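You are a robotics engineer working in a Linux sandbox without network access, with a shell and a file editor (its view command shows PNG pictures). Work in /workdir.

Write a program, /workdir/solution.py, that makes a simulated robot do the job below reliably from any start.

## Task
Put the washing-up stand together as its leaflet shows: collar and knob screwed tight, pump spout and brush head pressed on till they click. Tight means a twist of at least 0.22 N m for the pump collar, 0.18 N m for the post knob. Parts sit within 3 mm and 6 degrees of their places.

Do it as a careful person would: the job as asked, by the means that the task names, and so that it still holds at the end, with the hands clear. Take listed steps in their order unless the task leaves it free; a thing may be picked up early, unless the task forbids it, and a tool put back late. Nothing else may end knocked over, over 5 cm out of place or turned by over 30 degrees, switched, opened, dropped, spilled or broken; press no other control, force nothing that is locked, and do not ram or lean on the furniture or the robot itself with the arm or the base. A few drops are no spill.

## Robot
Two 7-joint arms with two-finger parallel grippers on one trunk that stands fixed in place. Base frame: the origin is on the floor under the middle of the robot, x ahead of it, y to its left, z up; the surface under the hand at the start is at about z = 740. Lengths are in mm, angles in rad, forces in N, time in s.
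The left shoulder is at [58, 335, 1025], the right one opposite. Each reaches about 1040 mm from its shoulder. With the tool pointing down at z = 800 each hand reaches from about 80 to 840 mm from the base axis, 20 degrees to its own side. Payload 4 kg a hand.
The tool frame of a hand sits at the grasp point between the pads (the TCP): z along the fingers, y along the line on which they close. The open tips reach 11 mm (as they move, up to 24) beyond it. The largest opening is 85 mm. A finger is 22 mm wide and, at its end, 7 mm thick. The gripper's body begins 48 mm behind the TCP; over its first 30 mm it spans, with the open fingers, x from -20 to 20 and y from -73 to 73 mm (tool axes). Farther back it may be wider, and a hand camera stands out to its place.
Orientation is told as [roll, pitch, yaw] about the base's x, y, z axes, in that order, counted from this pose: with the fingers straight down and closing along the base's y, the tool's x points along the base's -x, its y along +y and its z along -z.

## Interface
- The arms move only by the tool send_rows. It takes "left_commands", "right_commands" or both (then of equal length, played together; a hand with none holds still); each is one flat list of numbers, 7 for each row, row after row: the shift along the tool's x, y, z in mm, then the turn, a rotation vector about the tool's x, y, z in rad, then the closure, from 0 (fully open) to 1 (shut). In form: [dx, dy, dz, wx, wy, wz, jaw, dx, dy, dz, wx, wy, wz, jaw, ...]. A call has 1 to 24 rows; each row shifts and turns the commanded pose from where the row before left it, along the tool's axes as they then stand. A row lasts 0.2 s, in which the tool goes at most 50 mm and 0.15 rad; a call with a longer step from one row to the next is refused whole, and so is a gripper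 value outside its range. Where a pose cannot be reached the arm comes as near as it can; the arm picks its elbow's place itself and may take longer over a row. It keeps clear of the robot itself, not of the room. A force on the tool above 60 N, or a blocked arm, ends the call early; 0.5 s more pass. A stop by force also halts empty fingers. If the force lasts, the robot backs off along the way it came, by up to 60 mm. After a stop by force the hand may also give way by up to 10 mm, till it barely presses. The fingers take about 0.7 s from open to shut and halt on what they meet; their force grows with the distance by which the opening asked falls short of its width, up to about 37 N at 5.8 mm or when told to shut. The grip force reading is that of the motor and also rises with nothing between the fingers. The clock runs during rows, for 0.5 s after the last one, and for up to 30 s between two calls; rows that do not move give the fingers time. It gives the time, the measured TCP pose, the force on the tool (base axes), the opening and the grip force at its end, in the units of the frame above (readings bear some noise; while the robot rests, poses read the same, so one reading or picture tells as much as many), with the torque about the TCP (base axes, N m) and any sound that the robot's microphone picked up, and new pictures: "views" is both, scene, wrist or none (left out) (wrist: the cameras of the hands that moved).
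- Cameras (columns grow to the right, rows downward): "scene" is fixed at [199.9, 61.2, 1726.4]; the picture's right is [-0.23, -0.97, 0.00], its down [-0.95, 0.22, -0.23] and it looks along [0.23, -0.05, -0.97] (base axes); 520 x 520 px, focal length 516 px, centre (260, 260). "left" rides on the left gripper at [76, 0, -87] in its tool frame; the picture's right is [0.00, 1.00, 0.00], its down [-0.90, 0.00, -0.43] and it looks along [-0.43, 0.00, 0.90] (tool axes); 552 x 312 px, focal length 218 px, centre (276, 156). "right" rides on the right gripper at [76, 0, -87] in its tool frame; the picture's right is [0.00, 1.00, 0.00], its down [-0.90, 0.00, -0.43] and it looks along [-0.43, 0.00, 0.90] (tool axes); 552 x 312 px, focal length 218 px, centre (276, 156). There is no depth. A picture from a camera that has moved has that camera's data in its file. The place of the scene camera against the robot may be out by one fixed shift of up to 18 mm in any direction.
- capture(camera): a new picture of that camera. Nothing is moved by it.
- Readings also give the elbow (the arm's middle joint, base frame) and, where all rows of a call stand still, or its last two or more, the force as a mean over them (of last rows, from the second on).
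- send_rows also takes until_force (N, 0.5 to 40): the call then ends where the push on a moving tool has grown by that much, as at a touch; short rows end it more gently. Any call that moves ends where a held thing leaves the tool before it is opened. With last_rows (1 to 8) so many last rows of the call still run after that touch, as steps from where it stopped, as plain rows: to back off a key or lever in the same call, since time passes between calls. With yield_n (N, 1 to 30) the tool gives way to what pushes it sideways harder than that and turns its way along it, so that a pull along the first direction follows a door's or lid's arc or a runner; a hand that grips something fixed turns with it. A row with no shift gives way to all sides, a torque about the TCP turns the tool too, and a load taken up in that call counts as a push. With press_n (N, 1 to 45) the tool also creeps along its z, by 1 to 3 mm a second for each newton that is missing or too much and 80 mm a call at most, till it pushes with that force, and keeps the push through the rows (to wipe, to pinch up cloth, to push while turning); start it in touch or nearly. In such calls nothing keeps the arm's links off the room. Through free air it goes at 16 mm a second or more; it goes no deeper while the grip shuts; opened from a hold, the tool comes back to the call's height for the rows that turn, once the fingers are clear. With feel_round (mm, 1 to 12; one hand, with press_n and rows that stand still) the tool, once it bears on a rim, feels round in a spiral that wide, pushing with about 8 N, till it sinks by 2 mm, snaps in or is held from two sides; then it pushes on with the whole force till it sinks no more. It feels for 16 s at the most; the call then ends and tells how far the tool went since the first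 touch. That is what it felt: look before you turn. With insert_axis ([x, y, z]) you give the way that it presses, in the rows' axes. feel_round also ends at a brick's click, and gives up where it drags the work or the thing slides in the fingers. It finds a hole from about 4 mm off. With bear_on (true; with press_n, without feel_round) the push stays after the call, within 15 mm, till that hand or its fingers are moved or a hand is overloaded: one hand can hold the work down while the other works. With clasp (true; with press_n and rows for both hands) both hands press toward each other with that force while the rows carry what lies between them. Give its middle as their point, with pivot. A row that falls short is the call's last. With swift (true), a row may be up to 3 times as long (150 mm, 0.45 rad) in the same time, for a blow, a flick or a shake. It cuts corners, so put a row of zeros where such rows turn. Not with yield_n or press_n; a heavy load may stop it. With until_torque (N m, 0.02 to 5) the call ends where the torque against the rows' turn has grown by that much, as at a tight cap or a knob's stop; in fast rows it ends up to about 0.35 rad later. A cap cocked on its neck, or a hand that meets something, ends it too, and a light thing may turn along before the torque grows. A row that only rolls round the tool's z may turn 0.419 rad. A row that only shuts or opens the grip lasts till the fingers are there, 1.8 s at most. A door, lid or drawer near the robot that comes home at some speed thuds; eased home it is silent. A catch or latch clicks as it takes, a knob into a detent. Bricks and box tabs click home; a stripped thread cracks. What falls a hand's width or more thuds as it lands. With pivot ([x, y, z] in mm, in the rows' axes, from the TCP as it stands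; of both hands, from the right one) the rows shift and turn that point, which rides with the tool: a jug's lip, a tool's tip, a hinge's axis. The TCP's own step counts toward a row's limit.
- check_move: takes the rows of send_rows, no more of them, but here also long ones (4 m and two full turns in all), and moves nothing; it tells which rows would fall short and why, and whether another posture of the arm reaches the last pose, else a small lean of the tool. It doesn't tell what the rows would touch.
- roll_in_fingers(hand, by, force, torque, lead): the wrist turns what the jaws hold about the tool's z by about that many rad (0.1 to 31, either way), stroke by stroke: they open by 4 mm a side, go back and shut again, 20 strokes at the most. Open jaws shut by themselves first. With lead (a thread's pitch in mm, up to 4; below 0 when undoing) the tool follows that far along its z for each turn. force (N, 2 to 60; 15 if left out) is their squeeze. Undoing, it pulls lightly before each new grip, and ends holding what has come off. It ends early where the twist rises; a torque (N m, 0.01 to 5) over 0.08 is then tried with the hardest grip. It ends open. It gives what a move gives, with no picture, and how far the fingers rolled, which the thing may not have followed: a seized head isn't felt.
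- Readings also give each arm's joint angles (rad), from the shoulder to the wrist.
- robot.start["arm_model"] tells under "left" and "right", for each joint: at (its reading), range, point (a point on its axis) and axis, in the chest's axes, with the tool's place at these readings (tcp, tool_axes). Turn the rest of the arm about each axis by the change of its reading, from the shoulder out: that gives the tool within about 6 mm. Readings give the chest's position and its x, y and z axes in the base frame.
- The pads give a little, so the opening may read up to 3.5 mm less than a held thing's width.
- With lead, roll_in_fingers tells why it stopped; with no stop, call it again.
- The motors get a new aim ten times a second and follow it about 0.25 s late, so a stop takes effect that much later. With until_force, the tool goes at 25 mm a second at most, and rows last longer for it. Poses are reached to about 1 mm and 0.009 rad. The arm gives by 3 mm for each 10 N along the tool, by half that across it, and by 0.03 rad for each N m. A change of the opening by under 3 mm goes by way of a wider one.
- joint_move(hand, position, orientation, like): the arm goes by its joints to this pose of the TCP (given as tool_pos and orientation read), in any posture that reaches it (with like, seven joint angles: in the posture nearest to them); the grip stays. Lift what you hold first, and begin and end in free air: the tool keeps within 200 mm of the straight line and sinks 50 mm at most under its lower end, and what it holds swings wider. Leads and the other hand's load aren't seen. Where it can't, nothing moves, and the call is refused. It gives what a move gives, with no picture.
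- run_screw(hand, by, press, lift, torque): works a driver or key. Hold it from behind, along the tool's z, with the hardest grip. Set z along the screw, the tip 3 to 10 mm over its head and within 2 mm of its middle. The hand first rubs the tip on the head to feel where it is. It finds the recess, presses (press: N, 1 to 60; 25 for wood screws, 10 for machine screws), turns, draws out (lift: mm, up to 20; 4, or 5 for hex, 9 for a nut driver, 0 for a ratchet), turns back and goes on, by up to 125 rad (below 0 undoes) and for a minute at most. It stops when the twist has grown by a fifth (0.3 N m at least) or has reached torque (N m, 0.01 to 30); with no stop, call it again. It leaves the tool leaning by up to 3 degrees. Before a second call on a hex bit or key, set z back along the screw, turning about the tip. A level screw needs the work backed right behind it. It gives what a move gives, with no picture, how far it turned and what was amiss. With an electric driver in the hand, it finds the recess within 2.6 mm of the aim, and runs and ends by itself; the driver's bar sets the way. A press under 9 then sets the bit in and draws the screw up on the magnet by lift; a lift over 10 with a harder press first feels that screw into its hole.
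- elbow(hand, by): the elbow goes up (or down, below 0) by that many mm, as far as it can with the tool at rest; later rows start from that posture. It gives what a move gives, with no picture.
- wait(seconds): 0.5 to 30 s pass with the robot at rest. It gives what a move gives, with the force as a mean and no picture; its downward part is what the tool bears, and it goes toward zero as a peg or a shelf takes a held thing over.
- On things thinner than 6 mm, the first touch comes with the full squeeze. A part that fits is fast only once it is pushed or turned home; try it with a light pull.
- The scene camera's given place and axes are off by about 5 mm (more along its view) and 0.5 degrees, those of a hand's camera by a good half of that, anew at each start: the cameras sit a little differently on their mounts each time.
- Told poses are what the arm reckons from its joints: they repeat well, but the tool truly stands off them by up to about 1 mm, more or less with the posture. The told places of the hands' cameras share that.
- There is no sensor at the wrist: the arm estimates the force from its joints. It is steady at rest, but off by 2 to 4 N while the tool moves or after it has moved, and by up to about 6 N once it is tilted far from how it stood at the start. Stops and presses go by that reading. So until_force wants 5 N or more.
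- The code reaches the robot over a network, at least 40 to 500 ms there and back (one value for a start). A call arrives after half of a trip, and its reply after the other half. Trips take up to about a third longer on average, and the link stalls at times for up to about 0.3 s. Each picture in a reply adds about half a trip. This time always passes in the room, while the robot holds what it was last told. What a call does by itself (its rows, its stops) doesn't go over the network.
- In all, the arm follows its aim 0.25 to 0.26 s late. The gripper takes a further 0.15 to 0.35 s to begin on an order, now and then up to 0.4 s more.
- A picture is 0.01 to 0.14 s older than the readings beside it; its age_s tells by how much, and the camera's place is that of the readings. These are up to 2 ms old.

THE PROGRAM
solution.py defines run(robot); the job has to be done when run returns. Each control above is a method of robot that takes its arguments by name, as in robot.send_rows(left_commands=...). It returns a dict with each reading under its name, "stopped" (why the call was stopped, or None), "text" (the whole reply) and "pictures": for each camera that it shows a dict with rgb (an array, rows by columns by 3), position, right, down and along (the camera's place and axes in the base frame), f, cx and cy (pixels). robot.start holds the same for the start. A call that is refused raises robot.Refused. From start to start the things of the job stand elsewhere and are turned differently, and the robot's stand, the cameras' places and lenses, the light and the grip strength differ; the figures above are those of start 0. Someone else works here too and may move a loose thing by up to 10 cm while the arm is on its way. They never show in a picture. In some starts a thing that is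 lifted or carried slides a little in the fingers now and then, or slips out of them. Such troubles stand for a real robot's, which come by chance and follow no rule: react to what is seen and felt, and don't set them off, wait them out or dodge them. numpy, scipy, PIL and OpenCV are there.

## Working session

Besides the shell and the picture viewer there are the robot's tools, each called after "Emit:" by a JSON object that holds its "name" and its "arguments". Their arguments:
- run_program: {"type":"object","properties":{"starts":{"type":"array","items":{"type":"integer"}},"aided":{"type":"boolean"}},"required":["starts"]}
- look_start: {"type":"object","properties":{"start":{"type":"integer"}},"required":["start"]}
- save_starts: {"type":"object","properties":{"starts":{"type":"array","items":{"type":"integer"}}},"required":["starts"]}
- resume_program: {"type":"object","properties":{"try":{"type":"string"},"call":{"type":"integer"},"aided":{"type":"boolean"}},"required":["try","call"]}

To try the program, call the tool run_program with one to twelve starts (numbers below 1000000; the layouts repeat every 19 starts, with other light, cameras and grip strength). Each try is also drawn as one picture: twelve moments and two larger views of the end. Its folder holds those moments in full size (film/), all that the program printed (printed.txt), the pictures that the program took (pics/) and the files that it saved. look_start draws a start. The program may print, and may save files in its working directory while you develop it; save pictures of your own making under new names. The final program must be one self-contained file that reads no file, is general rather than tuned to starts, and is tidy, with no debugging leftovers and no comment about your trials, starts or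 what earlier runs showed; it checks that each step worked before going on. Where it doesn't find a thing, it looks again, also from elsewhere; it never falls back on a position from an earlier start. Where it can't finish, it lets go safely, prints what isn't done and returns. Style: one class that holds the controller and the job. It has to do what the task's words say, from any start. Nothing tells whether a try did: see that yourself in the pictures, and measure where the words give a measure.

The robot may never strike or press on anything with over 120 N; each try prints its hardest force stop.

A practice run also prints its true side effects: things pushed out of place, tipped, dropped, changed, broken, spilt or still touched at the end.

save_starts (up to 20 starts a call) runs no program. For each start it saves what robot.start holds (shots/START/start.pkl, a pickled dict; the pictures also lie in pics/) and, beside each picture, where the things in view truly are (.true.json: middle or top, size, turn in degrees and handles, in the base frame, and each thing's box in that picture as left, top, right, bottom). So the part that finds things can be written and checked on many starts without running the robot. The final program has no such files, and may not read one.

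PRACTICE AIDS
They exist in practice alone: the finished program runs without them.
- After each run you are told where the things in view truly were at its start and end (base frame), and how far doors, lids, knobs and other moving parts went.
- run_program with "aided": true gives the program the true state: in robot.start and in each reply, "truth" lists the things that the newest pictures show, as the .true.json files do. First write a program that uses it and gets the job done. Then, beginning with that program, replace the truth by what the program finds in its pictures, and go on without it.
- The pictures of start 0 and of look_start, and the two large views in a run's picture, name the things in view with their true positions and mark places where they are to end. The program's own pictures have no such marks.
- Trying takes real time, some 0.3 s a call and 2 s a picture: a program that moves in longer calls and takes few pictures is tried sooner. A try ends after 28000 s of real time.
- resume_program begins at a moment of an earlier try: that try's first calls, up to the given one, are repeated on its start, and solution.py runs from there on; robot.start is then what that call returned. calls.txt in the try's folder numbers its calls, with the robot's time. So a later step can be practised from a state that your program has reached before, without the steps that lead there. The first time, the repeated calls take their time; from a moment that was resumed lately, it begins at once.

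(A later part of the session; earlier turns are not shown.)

```bash
cd /workdir && cat src/c_find.py src/d_arm.py
```

```text
# ------------------------------------------------------ searching the table

CELL, LEVEL = 3.0, 6.0
AREA_CORNER, AREA_CELLS = np.array([120.0, -520.0]), (270, 380)

# Shade, red against green and yellow against blue, counted from the table's: mean and spread.
COLOURS = {"table": ((0, 0, 0), (0.25, 0.012, 0.015)),
           "beige": ((0.1, 0.07, 0.12), (0.25, 0.015, 0.02)),
           "black": ((-0.88, 0.015, 0.01), (0.2, 0.025, 0.03)),
           "brown": ((-0.72, 0.19, 0.21), (0.22, 0.055, 0.07)),
           "green": ((-0.32, -0.12, 0.055), (0.3, 0.045, 0.03)),
           "paper": ((0.2, 0.05, 0.08), (0.15, 0.015, 0.025)),
           "steel": ((-0.1, 0.035, 0.05), (0.3, 0.016, 0.022)),
           "straw": ((-0.25, 0.14, 0.35), (0.35, 0.03, 0.06)),
           "white": ((0.08, 0.04, 0.06), (0.22, 0.015, 0.02)),
           "wood": ((-0.4, 0.22, 0.39), (0.25, 0.035, 0.06))}


def tone_of(view):
    mix = np.array([[1 / 3, 1, 0.5], [1 / 3, -1, 0.5], [1 / 3, 0, -1]], np.float32)
    return np.log(cv2.GaussianBlur(view.rgb, (0, 0), 0.7) + 20) @ mix


def table_tone(views):
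    """The table's colour as one camera shows it."""
    spots = np.mgrid[250:640:10, -330:400:10, TABLE:TABLE + 1].reshape(3, -1).T
    return np.median(np.concatenate([sample(tone_of(view), project(view, spots)[0][None])[0]
                                     [in_sight(view, spots, [])] for view in views]), axis=0)


def likeness(view, colour):
    """For each pixel, how much it looks like the colour and unlike the table."""
    if colour not in view.likeness:
        tone = tone_of(view) - view.hand.table_tone
        own, table = (np.sum(((tone - mean) / spread) ** 2, axis=2)
                      for mean, spread in (COLOURS[colour], COLOURS["table"]))
        glare = 0.5 * (colour == "steel") * (view.rgb.max(2) > 245)
        view.likeness[colour] = np.maximum(np.exp(-own / 12) * expit((table - own) / 2), glare).astype(np.float32)
    return view.likeness[colour]


def colour_map(views, colour, height):
    """How well the views agree on the colour at each cell of a level plane."""
    total, count = 0, 0.3
    for view in views:
        back = inverse(camera_of(view))
        plane = np.column_stack([CELL * back[:3, 1], CELL * back[:3, 0], carry(back, [*AREA_CORNER, height])])
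        lens = np.array([[view.focal, 0, view.centre[0]], [0, view.focal, view.centre[1]], [0, 0, 1]])
        like, seen = (cv2.warpPerspective(image, lens @ plane, AREA_CELLS[::-1],
                                          flags=cv2.INTER_LINEAR | cv2.WARP_INVERSE_MAP)
                      for image in (likeness(view, colour), view.free))
        rows, columns = np.ogrid[:AREA_CELLS[0], :AREA_CELLS[1]]
        seen *= plane[2, 0] * columns + plane[2, 1] * rows + plane[2, 2] > 30
        total, count = total + like * seen, count + seen
    return total / count


def stencil(shape, rest, top):
    """Points that show the resting shape's colours (weights above 0) and points beside it that don't."""
    solids = [s for s in shape if not s.hole]
    outline = carry(rest, corners(solids))
    lo, hi = outline.min(0) - 12, outline.max(0) + 12
    grid = np.moveaxis(np.mgrid[lo[0]:hi[0]:2, lo[1]:hi[1]:2, LEVEL / 2:min(hi[2], top):LEVEL], 0, -1)
    depth = distance(shape, carry(inverse(rest), grid))
    beside = ~ndimage.binary_dilation((depth < 0).any(2), iterations=2)[..., None]
    spots = []
    for sign, chosen in ((1, (depth > -6) & (depth < 0)), (-1, beside & (depth > 4) & (depth < 10))):
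        points = np.random.default_rng(0).permutation(grid[chosen])[:70]
        nearest = np.argmin([solid_distance(s, carry(inverse(rest), points)) for s in solids], axis=0)
        spots += [(point, solids[k].colour, sign / len(points)) for point, k in zip(points, nearest)]
    return spots


def likely_poses(thing, rest, views, free, yaws=None):
    """The poses at which the colours suit the thing best, as it rests over the free cells."""
    spots = stencil(thing.shape, rest, 125 if thing.width else 30)
    radius = max(np.hypot(*point[:2]) for point, _, _ in spots)
    period = 2 * np.pi if on_side(rest) else thing.symmetry
    if yaws is None:
        yaws = np.linspace(0, period, 1 + int(period / max(5 / radius, 4 * DEG)), endpoint=False)
    pad = int(radius / CELL) + 2
    maps = {key: np.pad(colour_map(views, key[0], TABLE + key[1]) * free, pad)
            for key in {(colour, point[2]) for point, colour, _ in spots}}
    score = np.zeros((len(yaws), *AREA_CELLS), np.float32)
    for plane, yaw in zip(score, yaws):
        for point, colour, weight in spots:
            i, j = pad + np.round((about_z(yaw) @ point)[:2] / CELL).astype(int)
            plane += weight * maps[colour, point[2]][i:i + AREA_CELLS[0], j:j + AREA_CELLS[1]]
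    found, least = [], max(0.05, 0.45 * score.max())
    while len(found) < (5 if thing.width else 8) and score.max() > least:
        k, i, j = np.unravel_index(score.argmax(), score.shape)
        found.append(pose([*(AREA_CORNER + CELL * np.array([i, j])), TABLE], about_z(yaws[k])) @ rest)
        alike = np.abs(wrap(yaws - yaws[k], period or 1)) < 50 * DEG
        score[alike, max(i - 5, 0):i + 6, max(j - 5, 0):j + 6] = 0
    spins = ANY_YAW[(ANY_YAW > 0) & (ANY_YAW < period - 0.1)] if thing.width else ()
    return found + [nudged(first, spin * np.eye(6)[5], thing.middle) for first in found[:1] for spin in spins]


def colour_support(thing, views, others):
    """How well the thing's visible faces show its colours."""
    total, count = 0, 3
    for view in views:
        frame = place_in(thing, view)
        keep = ~hidden(thing.shape, thing.cloud, carry(inverse(frame), camera_of(view)[:3, 3]))
        keep[keep] = in_sight(view, carry(frame, thing.cloud[keep]), [o for o in others if o.name != thing.name])
        for colour in set(thing.colours[keep]):
            pixels = project(view, carry(frame, thing.cloud[keep & (thing.colours == colour)]))[0]
            total += sample(cv2.dilate(likeness(view, colour), None), pixels[None]).sum()
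            count += len(pixels)
    return total / count


def belief(thing, views, others):
    """From 0 to 1: how well the pictures bear out the thing's pose."""
    return edge_support(thing, views, others) * np.sqrt(min(1.0, colour_support(thing, views, others) / 0.5))


def evidence(thing, found, views, others):
    """How much of the pictures a find explains: unlike belief, it is less for a side with less to show."""
    trial = copy(thing)
    trial.pose = found.pose
    agree, total = edge_tally(trial, views, others)
    return (agree - (SEEN - 0.1) * total) * colour_support(trial, views, others) ** 2


def share_in_sight(thing, view, others):
    return np.mean(in_sight(view, carry(thing.pose, thing.cloud), [o for o in others if o.name != thing.name]))


def refined(thing, views, others, slack):
    """The pose near the thing's present one that suits the pictures best, and the belief in it."""
    starts = [(np.zeros(6), (3, 2, 2))]
    if slack.max() > 4:
        starts.append((np.zeros(6), (7, 4, 2, 2)))
        starts += [(side * hop, (4, 3, 2)) for hop in np.diag(HOPS)[slack > 0.7 * HOPS] for side in (-1, 1)]
    best, trial = Record(belief=-1), copy(thing)
    for k, (hop, reaches) in enumerate(starts):
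        trial.slack, trial.pose = slack, nudged(thing.pose, hop, thing.middle)
        fit([trial], views, others, reaches)
        score = belief(trial, views, others)
        if score > best.belief + 0.01:
            best = Record(belief=score, pose=trial.pose)
        if k and best.belief > (CERTAIN if thing.held else SURE):
            break
    return best


def polished(thing, found, views, others, slack):
    """A doubtful find, refined again and again for as long as that raises the belief."""
    trial = copy(thing)
    while found.belief < SURE:
        trial.pose, trial.pivot = found.pose, thing.middle
        better = refined(trial, views, others, slack)
        if better.belief < found.belief + 0.02:
            break
        found = better
    return found


def footprint(things):
    """The cells of the table that lie under the things."""
    cells = np.zeros(AREA_CELLS, np.uint8)
    for thing in things:
        spots = (carry(thing.pose, thing.cloud)[:, :2] - AREA_CORNER) / CELL
        cv2.fillConvexPoly(cells, cv2.convexHull(spots[:, ::-1].round().astype(np.int32)), 1)
    return cells > 0


def overlap(thing, other):
    return np.mean(distance(other.shape, carry(inverse(other.pose) @ thing.pose, thing.cloud)) < -1) > 0.1


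# --------------------------------------------------------------------- arms

UPPER_ARM, FOREARM, WRIST_TO_TCP = 421.0, 314.5, 309.5
KNUCKLES = 32  # so far behind the TCP the room between the fingers narrows


def tool_pose(xyz, yaw, tilt=0.0):
    """The tool with its closing line level, tilted about that line."""
    return pose(xyz, about_z(yaw) @ about_y(tilt) @ TOOL_DOWN)


def grasp_of(thing, spin, tilt, slide):
    """The tool's pose in the thing's frame, drawn back where the thing would meet the knuckles."""
    height = thing.low + thing.bite * np.cos(tilt) + 11 * abs(np.sin(tilt))
    grasp = tool_pose(about_z(spin) @ (slide, 0, height), spin, tilt)
    grasp = grasp @ pose((0, 0, thing.bite - finger_tip(thing.width)))
    cloud = carry(inverse(grasp), thing.cloud)
    return grasp @ pose((0, 0, np.min(cloud[np.abs(cloud[:, 1]) > 16, 2] + KNUCKLES, initial=0)))


def off_floor(thing, place, grasp):
    """The grasp, raised till the finger tips are clear of what the thing lies on at that place."""
    up = place[2, :3]
    lowest = up @ carry(grasp, (0, 0, finger_tip(thing.width))) - 11.5 * abs(up @ grasp[:3, 0])
    return shifted(grasp, max(0, (thing.cloud @ up).min() + 2.2 - lowest) * up)


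def pinchable(thing, grasp):
    """Whether the fingers close on the thing's width rather than on a wider piece of it."""
    x, y, z = carry(inverse(grasp), thing.cloud).T
    return not np.any((np.abs(x) < 11) & (z < finger_tip(thing.width)) & (np.abs(y) > thing.width / 2 + 1.5))


def workable(tool):
    """Whether the closing line is about level and the fingers point well down."""
    return (np.abs(tool[..., 2, 1]) < 0.14) & (tool[..., 2, 2] < -0.6)


def squared_up(thing, tool, grasp):
    """The thing's pose in the tool's frame once the pads have closed on it, and the point that they hold."""
    grip = inverse(tool) @ thing.pose
    side = grasp[:3, 1] if thing.flat else unit(grip[1, :3] * [1, 1, 0])
    pivot = carry(grasp, (0, 0, finger_tip(thing.width) - thing.bite))
    step = np.r_[0, -carry(grip, pivot)[1], 0, np.cross(grip[:3, :3] @ side, (0, 1, 0))]
    return nudged(grip, step, pivot), pivot


def clear_of(thing, grip):
    """The step back along the tool that takes the fingers clear of a thing at grip."""
    return pose((0, 0, carry(grip, thing.cloud)[:, 2].min() - finger_tip(thing.width) - HOVER))


def hand_shape(gap):
    """Fingers, gripper body, camera and wrist in the tool's frame."""
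    return finger_shape(gap) + [disc(53, -150, -81), disc(48, -360, -150),
                                box(56, 44, -132, -76, at=(80, 0)), box(50, 96, -205, -140, at=(58, 0))]


HAND_CLOUD = surface(hand_shape(85), 25)[0]


def posture(hand, tool):
    """The arm's build with the elbow on top.

    roll is the last joint's angle from the gap in its range, where the camera
    faces the shoulder; bend is the angle between forearm and tool; crossing
    tells how far the arm swings in front of the trunk, which a tilted tool adds to.
    """
    span = tool[:3, 3] - WRIST_TO_TCP * tool[:3, 2] - hand.shoulder
    reach = np.linalg.norm(span)
    ahead = span / reach
    along = np.clip((reach ** 2 + UPPER_ARM ** 2 - FOREARM ** 2) / (2 * reach), 0, UPPER_ARM)
    elbow = along * ahead + np.sqrt(UPPER_ARM ** 2 - along ** 2) * unit(UP - ahead[2] * ahead)
    forearm = unit(span - elbow) @ tool[:3, :3]
    heading = np.arctan2(span[1], span[0])
    return Record(reach=reach, heading=heading, crossing=(np.pi - lean_of(tool)) / 4 - hand.side * heading,
                  bend=np.arccos(forearm[2]), roll=np.arctan2(-forearm[1], -forearm[0]) % (2 * np.pi),
                  elbow=hand.shoulder + elbow, wrist=hand.shoulder + span)


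def strain(hand, tool):
    """0 for an easy pose, 1 at the edge of what the arm can do."""
    arm = posture(hand, tool)
    return max(0, (arm.reach - 670) / 55, (290 - arm.reach) / 42, (arm.bend - 1.8) / 0.2, (0.55 - arm.bend) / 0.3,
               (abs(arm.roll - np.pi) - 135 * DEG) / (35 * DEG), (190 - arm.wrist[0]) / 60,
               (arm.crossing - 60 * DEG) / (12 * DEG))


def reachable(hand, tool):
    arm = posture(hand, tool)
    return 246 < arm.reach < 726 and 0.25 < arm.bend < 2.03 and arm.wrist[0] > 120 and arm.crossing < 76 * DEG


def raised(hand, tool, height):
    """The pose lifted to that height, or as near to it as the arm reaches."""
    for lift in np.arange(height - tool[2, 3], 0, -5):
        if reachable(hand, shifted(tool, lift * UP)):
            return shifted(tool, lift * UP)
    return tool


def swing(hand, start, roll, goal, via=None, righting=1):
    """Poses from start to goal that keep the last joint, now at roll, within its range.

    With righting above 1 the tool stands more upright on the way than at its ends.
    """
    a, b = start[:3, 3], goal[:3, 3]
    bulge = np.zeros(3) if via is None else np.array([*(via - (a + b)[:2] / 2), 0])
    first, last = posture(hand, start), posture(hand, goal)
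    veer, spin = last.heading - first.heading, last.roll - roll
    spin += wrap(yaw_of(goal) - yaw_of(start) - veer - spin)
    leans = [turn_vector(about_z(-yaw_of(end)) @ end[:3, :3] @ TOOL_DOWN) for end in (start, goal)]
    count = 2 + int(max((np.linalg.norm(b - a) + 2 * np.linalg.norm(bulge)) / 25,
                        (abs(veer + spin) + np.linalg.norm(leans[1] - leans[0])) / 0.11 + 4 * (righting - 1)))
    path = []
    for share in np.arange(1, count + 1) / count:
        share -= 0.25 * np.sin(2 * np.pi * share) / (2 * np.pi)
        lean = (1 - share) ** righting * leans[0] + share ** righting * leans[1]
        rot = about_z(yaw_of(start) + share * (veer + spin)) @ turn(lean) @ TOOL_DOWN
        step = pose(a + share * (b - a) + np.sin(np.pi * share) * bulge, rot)
        off_course = posture(hand, step).heading - first.heading - share * veer
        path.append(pose(step[:3, 3], about_z(off_course) @ rot))
    return path


def linkage(hand, joints):
    """The tool's pose, the elbow's place and the Jacobian at the joint angles."""
    frame, points, axes, model = hand.chest, [], [], hand.model
    for angle, point, axis in zip(np.subtract(joints, model["at"]), model["point"], np.array(model["axis"])):
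        points.append(carry(frame, point))
        axes.append(frame[:3, :3] @ axis)
        frame = frame @ nudged(np.eye(4), np.r_[0, 0, 0, angle * axis], point)
    tool = frame @ pose(model["tcp"], np.transpose(model["tool_axes"]))
    return Record(joints=np.array(joints), tool=tool, elbow=points[3],
                  jacobian=np.hstack([np.cross(axes, tool[:3, 3] - points), axes]).T)


def rehearsed(hand, arm, goal):
    """The linkage once the tool has gone to the goal: the robot turns its joints as little as it can."""
    for left in range(2 + int(np.linalg.norm((goal - arm.tool)[:3, 3]) / 30), 0, -1):
        way = np.r_[(goal - arm.tool)[:3, 3], turn_vector(goal @ inverse(arm.tool))] / left
        arm = linkage(hand, arm.joints + np.clip(np.linalg.pinv(arm.jacobian) @ way, -0.3, 0.3))
    return arm


def self_motion(hand, arm, sense):
    """The postures that follow one another as the elbow swings one way with the tool at rest."""
    tool, way = arm.tool, sense * np.linalg.svd(arm.jacobian)[2][-1]
    for _ in range(30):
        after = rehearsed(hand, linkage(hand, arm.joints + 0.16 * way), tool)
        way, arm = unit(after.joints - arm.joints), after
        if np.any((np.abs(arm.joints) > np.max(hand.model["range"], axis=1) - 0.01) & (way * arm.joints > 0)):
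            return
        yield arm


def unease(hand, arm, left_bound):
    """0 with the elbow on top; 1 where it sags or nears the bound, or a joint nears its end or dead point."""
    top, joints = posture(hand, arm.tool).elbow, arm.joints
    faults = [np.linalg.norm(arm.elbow - top) / 260, (arm.elbow[1] - left_bound + 205) / 140,
              (0.15 - joints[1]) / 0.1, (0.45 - joints[5]) / 0.3, (joints[5] - 1.96) / 0.07,
              (abs(joints[6]) - 2.75) / 0.25, *(np.abs(joints[[0, 2, 4]]) - 1.5) / 1.3]
    return np.linalg.norm(np.maximum(faults, 0))


def rows_along(start, path, closure, step):
    """Rows for send_rows, none longer than step."""
    rows, here = [], start
    for goal in path:
        shift, spin = goal[:3, 3] - here[:3, 3], turn_vector(inverse(here) @ goal)
        count = max(1, int(np.ceil(max(np.linalg.norm(shift) / step, np.linalg.norm(spin) / 0.145))))
        for k in range(count):
            axes = here[:3, :3] @ turn(spin * k / count)
            rows.append([*(shift @ axes / count), *(spin / count), closure])
        here = goal
    return rows
```

```bash
cd /workdir && cat src/e_control.py src/f_job.py
```

```text
class StandAssembler:
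    """The controller and the job. A step that cannot be finished raises RuntimeError."""

    def __init__(self, robot):
        self.robot = robot
        self.state = dict(robot.start)
        self.parts = make_parts()
        self.base = self.parts["base"]
        self.clicked = False  # whether a catch was last heard to take rather than to let go
        self.bare, self.foreign = np.zeros(AREA_CELLS, bool), np.zeros((0, 3))
        self.left = self.make_hand("left", 1, (420, 370, 1250))
        self.right = self.make_hand("right", -1, (380, -520, 1200))
        self.left_bound = max(self.left.shoulder[1] + 125, self.tool(self.left)[1, 3] + 60)
        self.burdens = {}  # what planning has worked out since anything last moved
        self.unmoved = []  # things that are not to be doubted during this step
        self.shunned = []  # postures in which an arm failed during this step

    def make_hand(self, name, side, rest):
        chest = pose(self.state["chest position"], np.transpose(self.state["chest axes"]))
        model = self.state["arm_model"][name]
        hand = Record(name=name, side=side, rest=tool_pose(rest, np.pi), closure=0.0, load=None, tare=0.0,
                      chest=chest, model=model, shoulder=carry(chest, model["point"][1]))
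        hand.told_mount = inverse(self.tool(hand)) @ self.told_camera(self.state["pictures"][name])
        hand.mount = hand.told_mount.copy()
        return hand

    # ------------------------------------------------------------ readings

    def call(self, control, **arguments):
        reply = getattr(self.robot, control)(**arguments)
        self.state.update(reply)
        heard = reply["text"].partition("heard:")[2].partition("\n")[0]
        snap, pop = max(heard.rfind("snap"), heard.rfind("click")), heard.rfind("pop")
        self.clicked = self.clicked if snap == pop else snap > pop
        return reply

    def tool(self, hand):
        rot = Rotation.from_euler("xyz", self.state[hand.name + "_orientation"]).as_matrix()
        return pose(self.state[hand.name + "_tool_pos"], rot @ TOOL_DOWN)

    def gap(self, hand):
        return float(np.clip(self.state[hand.name + "_finger_gap"], 0, 85))

    def arm(self, hand):
        return linkage(hand, self.state[hand.name + "_joint angles"])

    def roll(self, hand):
        return np.pi - hand.side * self.arm(hand).joints[6]

    def other(self, hand):
        return self.left if hand is self.right else self.right

    @staticmethod
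    def told_camera(picture):
        axes = np.column_stack([picture["right"], picture["down"], picture["along"]])
        return pose(picture["position"], Rotation.from_matrix(axes).as_matrix())

    def view(self, hand, picture):
        return make_view(picture, hand, self.tool(hand), self.gap(hand))

    def look(self, hand):
        self.call("wait", seconds=0.5)
        return self.view(hand, self.call("capture", camera=hand.name)["pictures"][hand.name])

    # -------------------------------------------------------------- motion

    def send(self, hand, rows, **options):
        """Plays the rows; raises LookupError if the load has left the fingers."""
        reply = self.call("send_rows", **{hand.name + "_commands": rows}, **options)
        if hand.load and reply["stopped"] and not options:
            self.call("wait", seconds=0.7)
        if hand.load and self.gap(hand) < 3:
            raise LookupError(f"the {self.unload(hand).name} has left the fingers")
        return reply

    def unload(self, hand):
        thing = hand.load
        thing.pose, thing.pivot, thing.held, hand.load = self.tool(hand) @ thing.pose, np.zeros(3), False, None
        return thing

    def follow(self, hand, path, step=40, **options):
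        """Moves along the poses; gives the last reply."""
        rows = rows_along(self.tool(hand), path, hand.closure, step)
        for chunk in np.array_split(np.array(rows), -(-len(rows) // 24)):
            reply = self.send(hand, chunk.ravel().tolist(), **options)
            if reply["stopped"]:
                break
        return reply

    def shift(self, hand, by, step=20, **options):
        return self.follow(hand, [shifted(self.tool(hand), by)], step, **options)

    def press(self, hand, force, seconds, **options):
        """Pushes straight down with that force."""
        rows = [0, 0, 0, 0, 0, 0, hand.closure] * round(seconds / 0.2)
        down = -UP @ self.tool(hand)[:3, :3]
        return self.send(hand, rows, press_n=force + hand.tare, insert_axis=down.tolist(), **options)

    def ease_off(self, hand):
        """Takes the spring out of the arm after a push."""
        push = self.state[hand.name + "_force"][2] - hand.tare
        if push > 3:
            self.shift(hand, ARM_GIVE * (push - 2) * UP, 3)

    def set_gap(self, hand, gap):
        hand.closure = float(np.clip(1 - gap / 85, 0, 1))
        return self.follow(hand, [self.tool(hand)])

    def standing(self, but=()):
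        names = [p.name for p in but]
        return [p for p in self.parts.values() if p.pose is not None and not p.held and p.name not in names]

    @staticmethod
    def loads(views):
        hand = views[-1].hand
        return [hand.load] if hand.load and all(view.hand is hand for view in views) else []

    def obstacles(self, hand, but=()):
        other = self.other(hand)
        clouds = [carry(p.pose, p.cloud) for p in self.standing(but)]
        return np.concatenate(clouds + [self.foreign, carry(other.rest, HAND_CLOUD)])

    def clearance(self, tool, gap, obstacles, load=None, grip=None):
        """The least distance, up to 40, from the hand and its load to the obstacles."""
        least = 40.0
        for shape, frame in [(hand_shape(gap), tool)] + ([(load.shape, tool @ grip)] if load else []):
            solids = [s for s in shape if not s.hole]
            outline = carry(frame, corners(solids))
            least = min(least, self.left_bound + 20 - outline[:, 1].max())
            near = obstacles[obstacles[:, 2] > outline[:, 2].min() - least]
            near = near[np.all((near > outline.min(0) - least) & (near < outline.max(0) + least), axis=1)]
            if len(near):
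                least = min(least, distance(solids, carry(inverse(frame), near)).min())
        return least

    def route(self, hand, start, roll, goal, gap, load=None, grip=None):
        """A short clear way: up, across and down. None if there is none."""
        obstacles = self.obstacles(hand, [load] if load else [])
        a, b = start[:3, 3], goal[:3, 3]
        aside = unit(np.cross(UP, b - a + [1e-3, 0, 0]))[:2]
        inward = hand.shoulder[:2] + [380, -130 * hand.side]
        ways = [(0, None, 1), (200, None, 4), (300, inward, 1), (400, inward, 4)]  # extra length, via, righting
        ways += [(40 + abs(d), (a + b)[:2] / 2 + d * aside, 1) for d in (-140, -90, -45, 45, 90, 140)]
        lowest = TABLE + (170 if load is None and np.linalg.norm((b - a)[:2]) > 100 else 0)
        heights = np.arange(np.clip(max(a[2], b[2]), lowest, TABLE + 300), TABLE + 441, 20)
        ends = min(self.clearance(end, gap, obstacles, load, grip) for end in (start, goal))
        small = np.linalg.norm(b - a) < 100 and np.linalg.norm(turn_vector(inverse(start) @ goal)) < 0.3
        for margin in (min(20, ends - 1) if small else 20, min(8, ends - 1)):
            for height, (_, *way) in sorted(product(heights, ways), key=lambda option: 2 * option[0] + option[1][0]):
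                lifted = [raised(hand, end, height) for end in (start, goal)]
                path = [lifted[0]] + swing(hand, lifted[0], roll, lifted[1], *way)
                if all(reachable(hand, step) for step in path[1:-1]) and all(
                        self.clearance(path[k], gap, obstacles, load, grip) >= margin
                        for k in np.argsort(np.arange(len(path)) * 0.382 % 1)):
                    return path + [goal]
        return None

    def travel(self, hand, goal):
        """Takes the hand to the goal round whatever stands between."""
        if goal is not hand.rest:
            self.park(self.other(hand))
        load = hand.load
        for _ in range(3):
            self.unwind(hand)
            path = self.route(hand, self.tool(hand), self.roll(hand), goal, self.gap(hand),
                              load, load.pose if load else None)
            if path is None:
                break
            went = self.glide(hand, path)
            miss = inverse(self.tool(hand)) @ goal
            if went and np.linalg.norm(miss[:3, 3]) < 6 and np.linalg.norm(turn_vector(miss)) < 3 * DEG:
                return
            self.shift(hand, 30 * UP)
            self.swing_elbow(hand, [])
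        self.shunned.append((hand.name, posture(hand, goal)))
        raise RuntimeError(f"the {hand.name} hand finds no clear way")

    def outlook(self, hand, arm, path):
        """The arm's unease at each pose of the path."""
        arms = accumulate(path, lambda before, goal: rehearsed(hand, before, goal), initial=arm)
        return np.array([unease(hand, later, self.left_bound) for later in arms])

    def glide(self, hand, path):
        """Follows the path, pausing to swing the elbow where the arm would get uneasy; False if it was stopped."""
        while True:
            ahead = self.outlook(hand, self.arm(hand), path)[1:]
            back = (self.tool(hand) - path[0])[:3, 3]
            if ahead[0] > 1 and np.linalg.norm(back) > 50:
                path, count = [shifted(path[0], back / 2)] + path, 1
            else:
                ahead[-1] *= 2  # the work at the goal needs room to spare
                count = max(1, np.argmax(np.append(ahead, 2) > 1))
            stopped, path = self.follow(hand, path[:count])["stopped"], path[count:]
            if stopped or not path:
                return not stopped
            self.swing_elbow(hand, path[:4])

    def swing_elbow(self, hand, path):
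        """Takes the arm to the easiest posture for the path, in steps so small that the tool hardly stirs."""
        tool, now = self.tool(hand), self.arm(hand)
        best = Record(cost=self.outlook(hand, now, path).mean() - 0.15, arms=[])
        for sense in (-1, 1):
            arms = list(self_motion(hand, now, sense))
            for count in range(1, len(arms) + 1):
                cost = self.outlook(hand, arms[count - 1], path).mean() + 0.005 * count
                best = min(best, Record(cost=cost, arms=arms[:count]), key=COST)
        for arm in reversed(best.arms[::-3]):
            self.repose(hand, tool, arm.joints)

    def repose(self, hand, tool, joints):
        """Moves by the joints to the pose, in the posture nearest to these angles."""
        orientation = Rotation.from_matrix(tool[:3, :3] @ TOOL_DOWN).as_euler("xyz")
        with suppress(self.robot.Refused):
            self.call("joint_move", hand=hand.name, position=tool[:3, 3].tolist(),
                      orientation=orientation.tolist(), like=np.array(joints).tolist())

    def unwind(self, hand):
        """Turns a shoulder or wrist that is bent over backward half a turn round, high above the table."""
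        if min(self.arm(hand).joints[[1, 5]]) < 0:
            tool = tool_pose((430, 190 * hand.side, TABLE + 340), np.pi)
            self.follow(hand, [raised(hand, self.tool(hand), tool[2, 3])])
            top = posture(hand, tool)
            self.repose(hand, tool, [0.7, 0.25, 0.4, 1.5, -0.1, top.bend, hand.side * (np.pi - top.roll)])

    def park(self, hand):
        if np.linalg.norm(self.tool(hand)[:3, 3] - hand.rest[:3, 3]) > 20:
            self.travel(hand, hand.rest)

    # ------------------------------------------------------------- finding

    def sweep(self, hand, aside=0):
        """Pictures of the hand's half of the table from above everything on it."""
        views = []
        for x, y, yaw in ((430, 170, 270), (430, 170, 90), (400, 300, 180), (590, 300, 180),
                          (590, 90, 180), (400, 90, 180)):
            place = (x - aside, 40 + hand.side * (y + aside), TABLE + 305)
            self.travel(hand, tool_pose(place, hand.side * yaw * DEG))
            views.append(self.look(hand))
        return views

    def survey(self):
        """Finds everything, and learns from it how the cameras sit on the hands."""
        hands = (self.left, self.right)
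        own = [[self.view(hand, self.robot.start["pictures"][hand.name])] for hand in hands]
        for aside in (0, 60):
            for hand, views in zip(hands, own):
                views += self.sweep(hand, aside)
                hand.table_tone = table_tone(views)
            for thing in self.parts.values():
                thing.pose = None
            for least in (0.2, SEEN):
                if self.search(self.base, own[0] + own[1], least):
                    for hand, views in zip(hands, own):
                        hand.mount = hand.told_mount
                        fit([self.base], views, hand=hand)
            missing = [name for name in SEARCH_ORDER if not self.search(self.parts[name], own[0] + own[1])]
            if self.base.pose is not None and not set(missing) & set(STEPS):
                break
            own = [[], []]
        if self.base.pose is None:
            raise RuntimeError("the base is not to be seen")
        for hand, views in zip(hands, own):
            fit([copy(p) for p in self.standing() if p.name != "leaflet"], views, (), (3, 2, 2), hand)
        self.map_table(own[0] + own[1])

    def map_table(self, views):
        """Notes where the table is bare but for the parts, and takes all else for low things in the way."""
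        parts, kit = (ndimage.binary_dilation(footprint(things), np.ones((3, 3)), 8)
                      for things in ([p for p in self.standing() if p.width], self.standing()))
        self.bare = parts | (ndimage.median_filter(colour_map(views, "table", TABLE), 5) > 0.12)
        cells = 2 * np.argwhere((ndimage.binary_dilation(self.bare, iterations=8) & ~self.bare & ~kit)[::2, ::2])
        self.foreign = np.column_stack([AREA_CORNER + CELL * cells, np.full(len(cells), TABLE + 22)])
        self.left_bound = max(self.left_bound, max(p.pose[1, 3] for p in self.standing()) + 75)

    def guesses(self, thing, views, others, tumbled):
        """Batches of poses to try, the likeliest kind first."""
        def free(floor):
            heights = [carry(o.pose, o.cloud)[:, 2] - TABLE - floor for o in others]
            return ~footprint([o for o, z in zip(others, heights) if z.min() < 3 and z.max() > 12])

        block = self.parts["block"]
        if thing.name in PACKED and block.pose is not None:
            yield [block.pose @ pose((side * 28, 0, PACKED[thing.name])) for side in (-1, 1)]
        if not tumbled:
            facing_robot = np.arange(140, 220, 3) * DEG if thing.name == "leaflet" else None
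            yield likely_poses(thing, thing.rests[0], views, free(0), facing_robot)
            return
        floors = [(0, free(0))]
        for support in (o for o in others if o.name in ("base", "block")):
            top = bounds(support.shape)[1][2]
            floors.append((top, free(top) & footprint([support])))
        for rest, (floor, cells) in product(thing.rests, floors):
            yield likely_poses(thing, shifted(rest, floor * UP), views, cells)

    def packed(self, thing):
        block = self.parts["block"]
        return (thing.name in PACKED and block.pose is not None
                and distance(block.shape, carry(inverse(block.pose), thing.pose[:3, 3] + 10 * UP)) < 0)

    def riders(self, thing):
        """What goes along when the thing is moved."""
        return [p for p in self.standing()
                if thing is self.base and p.fitted or thing.name == "block" and self.packed(p)]

    def search(self, thing, views, least=SEEN, tumbled=False):
        """Seeks the thing anywhere in the pictures, lying any way up if tumbled; tells whether it is there."""
        riders = [(p, inverse(thing.pose) @ p.pose) for p in self.riders(thing)]
        others = self.standing([thing] + [p for p, _ in riders])
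        screens = others + [p for p, _ in riders] + self.loads(views)
        finds, trial = [], copy(thing)
        trial.pivot = thing.middle
        for batch in self.guesses(thing, views, others, tumbled):
            found = Record(belief=0)
            for trial.pose in batch:
                if (any(overlap(trial, o) for o in others if not (o.name == "block" and self.packed(trial)))
                        or all(share_in_sight(trial, view, others) < 0.25 for view in views)):
                    continue
                for rider, offset in riders:
                    rider.pose = trial.pose @ offset
                fit([trial], views, screens, (7, 4, 2) if thing.width else (9, 5, 3, 2))
                found = max(found, Record(belief=belief(trial, views, screens), pose=trial.pose), key=BELIEF)
            if found.belief and thing.width:
                found = polished(thing, found, views, screens, ON_TABLE)
            if found.belief > (SEEN - 0.1 if tumbled else least):
                finds.append(found)
            if found.belief > SEEN + CLEARLY_BETTER and not tumbled:
                break
        best = max(finds, key=lambda find: evidence(thing, find, views, screens), default=Record(belief=0))
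        if finds and tumbled:
            propped = polished(thing, best, views, screens, TUMBLED)
            best = propped if propped.belief > best.belief + 2 * CLEARLY_BETTER else best
        if best.belief > least:
            thing.pose = best.pose
        for rider, offset in riders:
            rider.pose = thing.pose @ offset
        return best.belief > least

    def look_round(self, hand, spots):
        """Pictures from low over the spots, with the camera on another side each time."""
        views = []
        for spot, swivel in zip(spots, np.linspace(-1.7, 1.7, len(spots))):
            heading = posture(hand, tool_pose(spot, 0)).heading
            tool = self.clear_above(hand, tool_pose(spot, heading + np.pi + swivel))
            if tool is not None:
                self.travel(hand, tool)
                views.append(self.look(hand))
        return views

    def inspect(self, thing):
        """Makes out from close by which way up a loose part lies; tells whether it is there."""
        spot = carry(thing.pose, thing.middle) + 45 * UP
        hand = min(self.left, self.right, key=lambda h: strain(h, tool_pose(spot, np.pi)) - h.side * spot[1] / 300)
        if not hand.load:
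            self.set_gap(hand, 85)
        views = self.look_round(hand, [spot] * 3)
        return not views or self.search(thing, views, SEEN + CLEARLY_BETTER, tumbled=True)

    def find_again(self, thing, hand):
        """Looks for a thing that has left its place: near that place first, then everywhere."""
        views = []
        for offset in ((-70, 0), (20, 70), (20, -70)) if thing.pose is not None else ():
            place = np.clip(thing.pose[:2, 3] + offset, (300, -330), (590, 330))
            tool = tool_pose((*place, TABLE + 280), np.pi)
            if strain(hand, tool) < 1:
                self.travel(hand, self.clear_above(hand, tool, tool))
                views.append(self.look(hand))
        for helper in (hand, self.other(hand), None):
            if views and not thing.width and self.search(thing, views, SEEN + (0.15 if helper else 0.05)):
                return
            if views and thing.width and self.search(thing, views, SEEN - 0.1, tumbled=True) and self.inspect(thing):
                return
            if helper:
                views += self.sweep(helper)
        raise RuntimeError(f"the {thing.name} is not to be seen")

    def notice_changes(self, hand, views):
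        """Seeks loose things that are plainly gone from their places; tells whether there were any."""
        screens = self.standing() + self.loads(views)
        gone = []
        for thing in self.standing():
            if not (thing.name in self.unmoved or thing.fitted or self.packed(thing)):
                trial = copy(thing)
                whole = [view for view in views if share_in_sight(thing, view, screens) > 0.7]
                fit([trial], whole, screens, (5, 3))
                if whole and belief(trial, whole, screens) < SEEN - 0.1:
                    gone.append(thing)
        for thing in gone:
            before = thing.pose[:3, 3]
            self.find_again(thing, hand)
            if np.linalg.norm(thing.pose[:3, 3] - before) < 5:
                self.unmoved.append(thing.name)
        return bool(gone)

    def clear_above(self, hand, tool, otherwise=None):
        """The pose, raised till the hand and its load are clear, as long as that is within reach."""
        load, obstacles = hand.load, self.obstacles(hand)
        while strain(hand, tool) < 1:
            if self.clearance(tool, self.gap(hand), obstacles, load, load.pose if load else None) >= 12:
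                return tool
            tool = shifted(tool, 10 * UP)
        return otherwise

    def calibrate(self, hand):
        """Refines the camera's place on the hand from close views of the base, taken from all round."""
        for _ in range(3):
            views = self.look_round(hand, carry(self.base.pose, [(-30, 0, 90), (30, 0, 90)] * 2))
            trial, rough = copy(self.base), hand.mount
            fit([trial], views, self.standing(), (4, 3, 2, 2), hand)
            steady = all(edge_support(trial, [view], self.standing()) > 0.65 for view in views)
            if steady and len(views) >= 3:
                self.base.pose = trial.pose
                return
            hand.mount = rough
            if steady:
                return
            self.find_again(self.base, hand)
```

```bash
cd /workdir && cat src/g_grasp.py src/h_fit.py
```

```text
    # ------------------------------------------------------------ planning

    def home_of(self, thing):
        """The thing's place in the stand, upright."""
        home = self.parts[thing.on].pose @ thing.seat
        return pose(home[:3, 3], about_z(yaw_of(self.base.pose)))

    def burden(self, hand, tool, gap, rise, obstacles):
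        """How awkward it is to work at a pose and to come down to it; inf if it can't be done."""
        effort = max(strain(hand, tool), strain(hand, shifted(tool, rise * UP)))
        if effort >= 1:
            return np.inf
        room = min(self.clearance(shifted(tool, height * UP), gap, obstacles)
                   for height in (0, rise / 2, rise, TABLE + 300 - tool[2, 3]))
        if room < 0.5 or carry(tool, corners(hand_shape(gap)))[:, 2].min() < TABLE + 1.5:
            return np.inf
        arm, across = posture(hand, tool), max(0, -hand.side * tool[1, 3] - 150)
        failures = sum(name == hand.name and np.linalg.norm(arm.wrist - bad.wrist) < 120 and abs(arm.roll - bad.roll) < 1
                       for name, bad in self.shunned)
        return 4 * effort ** 2 + 30 / (room + 2) + 0.25 * (arm.roll - np.pi) ** 2 + across / 80 + 40 * failures

    def plan(self, thing, goal, turns, tilts, rise):
        """The best hand and grip to bring the thing down by rise to the goal, with any one of the turns."""
        obstacles = {hand.name: self.obstacles(hand, [thing]) for hand in (self.left, self.right)}
        best, lift, turns = Record(cost=np.inf), self.rise(thing), np.array(turns)

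        def burden(hand, tool, gap, height):
            key = (hand.name, gap, height, (tool.round(2) + 0).tobytes())
            if key not in self.burdens:
                self.burdens[key] = self.burden(hand, tool, gap, height, obstacles[hand.name])
            return self.burdens[key]

        for tilt, slide, spin in product(tilts, thing.slides, thing.spins):
            oddness, grasp = 10 * abs(tilt) + abs(slide) / 12, grasp_of(thing, spin, tilt, slide)
            choices = turns[workable(turns @ grasp)] if oddness + 2 < best.cost and workable(thing.pose @ grasp) else []
            if not len(choices):
                continue
            grasp = off_floor(thing, choices[0], off_floor(thing, thing.pose, grasp))
            start = thing.pose @ grasp
            for hand in (self.left, self.right) if pinchable(thing, grasp) else ():
                cost, spare = min((oddness + burden(hand, start, thing.width + spare, lift) + 20 / spare, spare)
                                  for spare in (OPEN_WIDE, OPEN_ENOUGH, OPEN_BARELY))
                for turned in choices if cost < best.cost else ():
                    end = goal @ turned @ grasp
                    total = cost + burden(hand, end, thing.width + OPEN_ENOUGH, rise)
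                    if total < best.cost:
                        total += 0.1 * abs(posture(hand, start).roll - posture(hand, end).roll)
                        best = min(best, Record(cost=total, hand=hand, grasp=grasp, opening=thing.width + spare,
                                                goal=goal, turned=turned), key=COST)
        return best if best.cost < np.inf else None

    def plan_home(self, thing):
        return self.plan(thing, self.home_of(thing), thing.turns, thing.tilts, thing.depth + HOVER)

    def free_spots(self, thing):
        """Places on the table with room for the thing, the roomiest first."""
        room = CELL * ndimage.distance_transform_edt(self.bare & ~footprint(self.standing([thing])))
        x, y = AREA_CORNER[:, None, None] + CELL * np.indices(AREA_CELLS)
        room *= (abs(x - 430) < 150) & (abs(y - 30) < 300)
        spots = []
        while len(spots) < 8 and room.max() > np.ptp(thing.cloud, axis=0).max() / 2 + 5:
            spots.append(np.array([x.flat[room.argmax()], y.flat[room.argmax()], TABLE]))
            room *= np.hypot(x - spots[-1][0], y - spots[-1][1]) > 70
        return spots

    def plan_stage(self, thing, stages):
        """The best move to one of the stages, counting the cost of the way home from there."""
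        moves = []
        for stage in stages:
            move = self.plan(thing, stage.goal, stage.turns, ANY_TILT, HOVER)
            if move:
                move.cost += stage.cost + 30
                moves.append(move)
        return min(moves, key=COST, default=None)

    def plan_detour(self, thing):
        """The first of the moves that turn the thing, or stand it up, at a free spot till it can be brought home."""
        trial, moves = copy(thing), []
        rests = [rest for rest in thing.rests if lean_of(rest) < max(lean_of(thing.pose), lean_of(thing.rests[0])) + 1]
        for spot in self.free_spots(thing):
            stages = []
            for rest in rests:
                ways = [pose(rot=about_z(yaw)) @ rest for yaw in ANY_YAW]
                nearer = [stage for stage in stages if lean_of(stage.turns[0]) < lean_of(rest) - 1]
                for turns in [way @ thing.turns for way in ways] if on_side(rest) else [ways]:
                    trial.pose = pose(spot) @ turns[0]
                    onward = self.plan_home(trial) or self.plan_stage(trial, nearer)
                    if onward:
                        stages.append(Record(goal=pose(spot), turns=turns, cost=onward.cost))
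            moves += filter(None, [self.plan_stage(thing, stages)])
            if len(moves) == 3:
                break
        return min(moves, key=COST, default=None)

    def rise(self, thing):
        """How far the thing is lifted to get it free."""
        if self.packed(thing):
            return 70 - PACKED[thing.name] + HOVER
        offset = thing.pose[:3, 3] - self.home_of(thing)[:3, 3]
        return HOVER + (max(0, thing.depth - offset[2]) if np.hypot(*offset[:2]) < 15 else 0)

    # -------------------------------------------------------------- taking

    def study(self, hand, hover):
        """Two pictures of what lies under the pose: one from straight above it, one from the pose."""
        views = []
        ahead, across = unit(hover[:3, 0] * [1, 1, 0]), hover[:3, 1]
        for offset in (-65 * ahead + 32 * across, -65 * ahead - 32 * across, 40 * across, -40 * across):
            tool = self.clear_above(hand, shifted(hover, offset))
            if tool is not None and tool[2, 3] < hover[2, 3] + 45:
                self.travel(hand, tool)
                views.append(self.look(hand))
                break
        self.travel(hand, hover)
        return views + [self.look(hand)]

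    def measure(self, thing, views, *slacks):
        """Refines the pose from close pictures; tells whether the thing is still there.

        Of several slacks, a later one counts only if it explains the pictures clearly better.
        """
        others, best = self.standing([thing]) + self.loads(views), Record(belief=SEEN, pose=None)
        shows_turn = thing.symmetry and not thing.flat if thing.held else thing.symmetry or on_side(thing.pose)
        for slack in slacks:
            found = refined(thing, views, others, slack * [1, 1, 1, 1, 1, bool(shows_turn)])
            if found.belief > best.belief + CLEARLY_BETTER:
                best = found
        if best.pose is None:
            return False
        for rider in self.riders(thing):
            rider.pose = best.pose @ inverse(thing.pose) @ rider.pose
        thing.pose = best.pose
        return True

    def take(self, thing, plan):
        """Grips the thing and lifts it; tells whether that worked."""
        hand, grasp, opening = plan.hand, plan.grasp, plan.opening
        back = clear_of(thing, inverse(grasp))
        self.set_gap(hand, thing.width + OPEN_WIDE)
        views = self.study(hand, thing.pose @ grasp @ back)
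        if self.notice_changes(hand, views):
            return False
        if not self.measure(thing, views, CLOSE_BY, *[LEANING] * bool(thing.pose[2, 3] > TABLE + 3)):
            raise LookupError(f"the {thing.name} is gone")
        tool, rise = thing.pose @ grasp, self.rise(thing)
        if opening < self.gap(hand) - 3:
            self.set_gap(hand, opening)
        if not self.follow(hand, [tool @ back, tool], 5, until_force=9)["stopped"]:
            self.set_gap(hand, 0)
            view, gripped = self.look(hand), copy(thing)
            gripped.held, (gripped.pose, gripped.pivot) = True, squared_up(thing, view.tool, grasp)
            if abs(self.gap(hand) - thing.width) < 4 and self.measure(gripped, [view], GRIPPED + thing.sway):
                thing.pose, thing.pivot, thing.held, hand.load = gripped.pose, gripped.pivot, True, thing
                self.shift(hand, rise * UP, 10)
                return True
            self.set_gap(hand, opening)
        self.follow(hand, [tool @ back], 10)
        self.shunned.append((hand.name, posture(hand, tool)))
        return False

    def check_grip(self, hand, views):
        """Measures anew how the load sits between the fingers."""
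        self.measure(hand.load, views, GRIPPED + hand.load.sway, SLID)
        hand.tare = float(np.clip(self.state[hand.name + "_force"][2], -5, 5))

    def set_down(self, hand, place):
        """Puts the load on the table at that pose."""
        thing = hand.load
        self.travel(hand, shifted(place, HOVER * UP) @ inverse(thing.pose))
        self.check_grip(hand, [self.look(hand)])
        self.follow(hand, [shifted(place, 3 * UP) @ inverse(thing.pose)], 5, until_force=9)
        self.press(hand, 6, 1.2)
        self.release(hand)
        thing.pose = place

    def put_aside(self, hand):
        """Puts the load on a free spot, in any way in which it rests there."""
        thing, obstacles = hand.load, self.obstacles(hand)
        for rest, spot in product(thing.rests, self.free_spots(thing)):
            places = [pose(spot, about_z(yaw)) @ rest @ turned for turned, yaw in product(thing.turns, ANY_YAW)]
            options = [Record(place=place, cost=self.burden(hand, tool, thing.width + OPEN_WIDE, HOVER, obstacles))
                       for place, tool in zip(places, places @ inverse(thing.pose)) if workable(tool)]
            if options and min(map(COST, options)) < np.inf:
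                return self.set_down(hand, min(options, key=COST).place)
        raise RuntimeError(f"there is no room to put the {thing.name} down")

    def release(self, hand):
        """Opens the fingers and draws them off the load."""
        if not hand.load.loose:
            self.ease_off(hand)
        back = clear_of(hand.load, hand.load.pose)
        self.set_gap(hand, self.unload(hand).width + OPEN_ENOUGH)
        self.follow(hand, [self.tool(hand) @ back], 12)
    # ------------------------------------------------------------- fitting

    def standing_proud(self, hand):
        """How far the load stands above its place."""
        return (self.tool(hand) @ hand.load.pose)[2, 3] - self.home_of(hand.load)[2, 3]

    def aim(self, hand, turned, height):
        """The tool's pose that holds the load so high above its place."""
        return shifted(self.home_of(hand.load) @ turned, height * UP) @ inverse(hand.load.pose)

    def measure_place(self, thing, views):
        """Measures the stand, and the part of it that the thing goes on; tells whether they are there."""
        host = self.parts[thing.on]
        seen = self.measure(self.base, views, CLOSE_BY * [1, 1, 0, 1, 1, 1])
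        return host is not self.base and self.measure(host, views, SEATED + host.sway) or seen

    def line_up(self, hand, turned):
        """Brings the load to just above the mouth of its place."""
        thing = hand.load
        for _ in range(4):
            views = self.study(hand, self.aim(hand, turned, thing.depth + HOVER))
            self.check_grip(hand, views)
            if self.notice_changes(hand, views):
                continue
            if not self.measure_place(thing, views):
                self.find_again(self.base, hand)
                continue
            for height in (8, 2.5):
                self.follow(hand, [self.aim(hand, turned, thing.depth + height)], 6)
            return
        raise RuntimeError(f"the place for the {thing.name} is not to be made out")

    def sink(self, hand, till):
        """Lowers the load with a light push, feeling round where it catches; tells whether it got there."""
        catches = 0
        while catches < 2:
            before = self.standing_proud(hand)
            self.press(hand, LIGHT_PUSH, np.clip((before - till) / 7 + 1.2, 1.2, 3))
            if self.standing_proud(hand) > max(till, before - 6):
                before = self.standing_proud(hand)
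                self.press(hand, LIGHT_PUSH, 1, feel_round=3)
                catches += 1 if self.standing_proud(hand) < before - 1.5 else 2
            if self.standing_proud(hand) <= till:
                return self.standing_proud(hand) > -4
        return False

    def seat(self, hand, turned):
        """Slides the load into its place as far as it goes with a light push."""
        thing = hand.load
        self.clicked = False
        for _ in range(4):
            self.line_up(hand, turned)
            if thing.depth > 50:
                self.follow(hand, [self.aim(hand, turned, 32)], 5, until_force=9)
            if self.sink(hand, thing.loose + 2.5) or self.clicked:
                return
            self.ease_off(hand)
            self.shift(hand, (thing.depth + HOVER - self.standing_proud(hand)) * UP, 8)
        raise RuntimeError(f"the {thing.name} does not go into its place")

    def click(self, hand):
        """Presses the load on till it clicks: first in the grip, then with the finger tips on its top."""
        thing, grip = hand.load, hand.load.pose
        for force in (13, 17):
            if not self.clicked:
                self.press(hand, force, 1.6)
        self.release(hand)
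        if not self.clicked:
            above = self.tool(hand)
            self.set_gap(hand, 0)
            self.follow(hand, [thing.pose @ inverse(grip)], 5, until_force=8)
            for force in (20, 30, 40):
                if not self.clicked:
                    self.press(hand, force, 1.4)
            self.follow(hand, [above], 10)
            self.set_gap(hand, 60)
        return self.clicked

    def wrist_room(self, hand, spot, gap):
        """The widest span of the wrist's roll in which the hand, standing at the spot, is clear."""
        rolls = np.pi + STROKE * np.linspace(-0.5, 0.5, 13)
        now, obstacles = posture(hand, self.tool(hand)), self.obstacles(hand)
        spans, count = ndimage.label([self.clearance(tool_pose(spot, now.heading + roll), gap, obstacles) > 1
                                      for roll in rolls])
        free = rolls[spans == 1 + np.bincount(spans)[1:].argmax()] if count else []
        return (free[0], free[-1]) if len(free) > 2 else now.roll + np.array([-0.2, 0.2])

    def screw(self, hand):
        """Turns the load down its thread, stroke by stroke, till it has twice resisted more than its twist."""
        self.ease_off(hand)
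        thing = self.unload(hand)
        grasp = grasp_of(thing, 0, 0, 0)
        lowest = (self.home_of(thing) @ grasp)[:3, 3]
        end, begin = self.wrist_room(hand, lowest, thing.width + OPEN_WIDE)
        stops, sunk = [False], 0
        while sum(stops[-3:]) < 2 and sunk < 2 * thing.loose:
            stroke = float(np.clip(posture(hand, self.tool(hand)).roll - end, 0.3, 0.8 if stops[-1] else STROKE))
            reply = self.call("roll_in_fingers", hand=hand.name, by=stroke, force=60, lead=thing.lead,
                              torque=thing.twist * (1.6 if stops[-1] else 1.35))
            stops.append("twist" in str(reply["stopped"]))
            sunk += thing.lead * stroke / (2 * np.pi)
            hand.closure = 1 - self.gap(hand) / 85
            spot = lowest + max(0, thing.loose - 1 - sunk) * UP
            start = tool_pose(spot, posture(hand, tool_pose(spot, 0)).heading + begin)
            self.follow(hand, swing(hand, self.tool(hand), self.roll(hand), start))
        self.follow(hand, [self.tool(hand) @ clear_of(thing, inverse(grasp))], 12)
        return sum(stops[-3:]) == 2

    def in_place(self, thing, hand, turned):
        """Looks at the thing from two sides; tells whether it sits where it belongs."""
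        thing.pose = self.home_of(thing) @ turned
        views = self.study(hand, self.tool(hand))
        self.measure_place(thing, views)
        thing.pose = self.home_of(thing) @ turned
        free = copy(thing)
        if not self.measure(free, views, SEATED + thing.sway, ANYHOW):
            raise LookupError(f"the {thing.name} is not in its place")
        offset = inverse(thing.pose) @ free.pose
        miss = np.linalg.norm((carry(offset, thing.middle) - thing.middle) * (1, 1, 0.6))  # height is seen less well
        askew = np.linalg.norm(turn_vector(offset)) if thing.symmetry else lean_of(offset)
        if miss < NEAR_ENOUGH and askew < SQUARE_ENOUGH:
            self.measure(thing, views, SEATED + thing.sway)
            return True
        thing.pose = free.pose
        return False

    def fasten(self, hand):
        """Makes the seated load fast in the way that it needs, and lets go; tells whether it is fast."""
        if hand.load.twist:
            return self.screw(hand)
        if hand.load.loose:
            return self.click(hand)
        self.release(hand)
        return True

    # ----------------------------------------------------------------- job

    def fetch(self, thing):
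        """Brings the thing into its place, by way of the table where it must be turned first; gives the plan."""
        for _ in range(10):
            self.burdens.clear()
            direct = self.plan_home(thing)
            plan = direct or self.plan_detour(thing)
            if plan is None:
                break
            try:
                if self.take(thing, plan):
                    if direct:
                        self.seat(plan.hand, plan.turned)
                        return plan
                    self.set_down(plan.hand, plan.goal @ plan.turned)
            except LookupError:
                self.find_again(thing, plan.hand)
        raise RuntimeError(f"neither hand can bring the {thing.name} to its place")

    def mount(self, thing):
        """Fetches one part and fixes it in its place, starting afresh where that fails."""
        self.unmoved, self.shunned = ["leaflet"], []
        for attempt in range(4):
            for hand in (self.left, self.right):
                if hand.load:
                    self.put_aside(hand)
            if attempt or thing.pose is None:
                self.find_again(thing, self.left if thing.pose is None or thing.pose[1, 3] > 0 else self.right)
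            try:
                plan = self.fetch(thing)
                fast = self.fasten(plan.hand)
                thing.fitted = self.in_place(thing, plan.hand, plan.turned) and fast
            except (LookupError, RuntimeError) as trouble:
                fault = str(trouble)
                continue
            if thing.fitted:
                return
            fault = f"the {thing.name} does not sit {'right' if fast else 'fast'}"
            if thing.twist or thing.loose and fast:
                break
        raise RuntimeError(fault)

    def withdraw(self, hand):
        """Puts down what the hand still holds and takes the hand clear."""
        with suppress(RuntimeError, LookupError):
            if hand.load:
                self.put_aside(hand)
        with suppress(RuntimeError, LookupError):
            if hand.load:
                self.shift(hand, (TABLE - self.tool(hand)[2, 3]) * UP, until_force=LIGHT_PUSH)
                self.release(hand)
            self.park(hand)

    def run(self):
        try:
            self.survey()
            for hand in (self.right, self.left):
                self.calibrate(hand)
            for name in STEPS:
                self.mount(self.parts[name])
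            print("The stand is assembled.")
        except (RuntimeError, self.robot.Refused) as trouble:
            print(f"Stopped: {trouble}. Not done:", ", ".join(n for n in STEPS if not self.parts[n].fitted))
        for hand in (self.left, self.right):
            self.withdraw(hand)


def run(robot):
    StandAssembler(robot).run()
```

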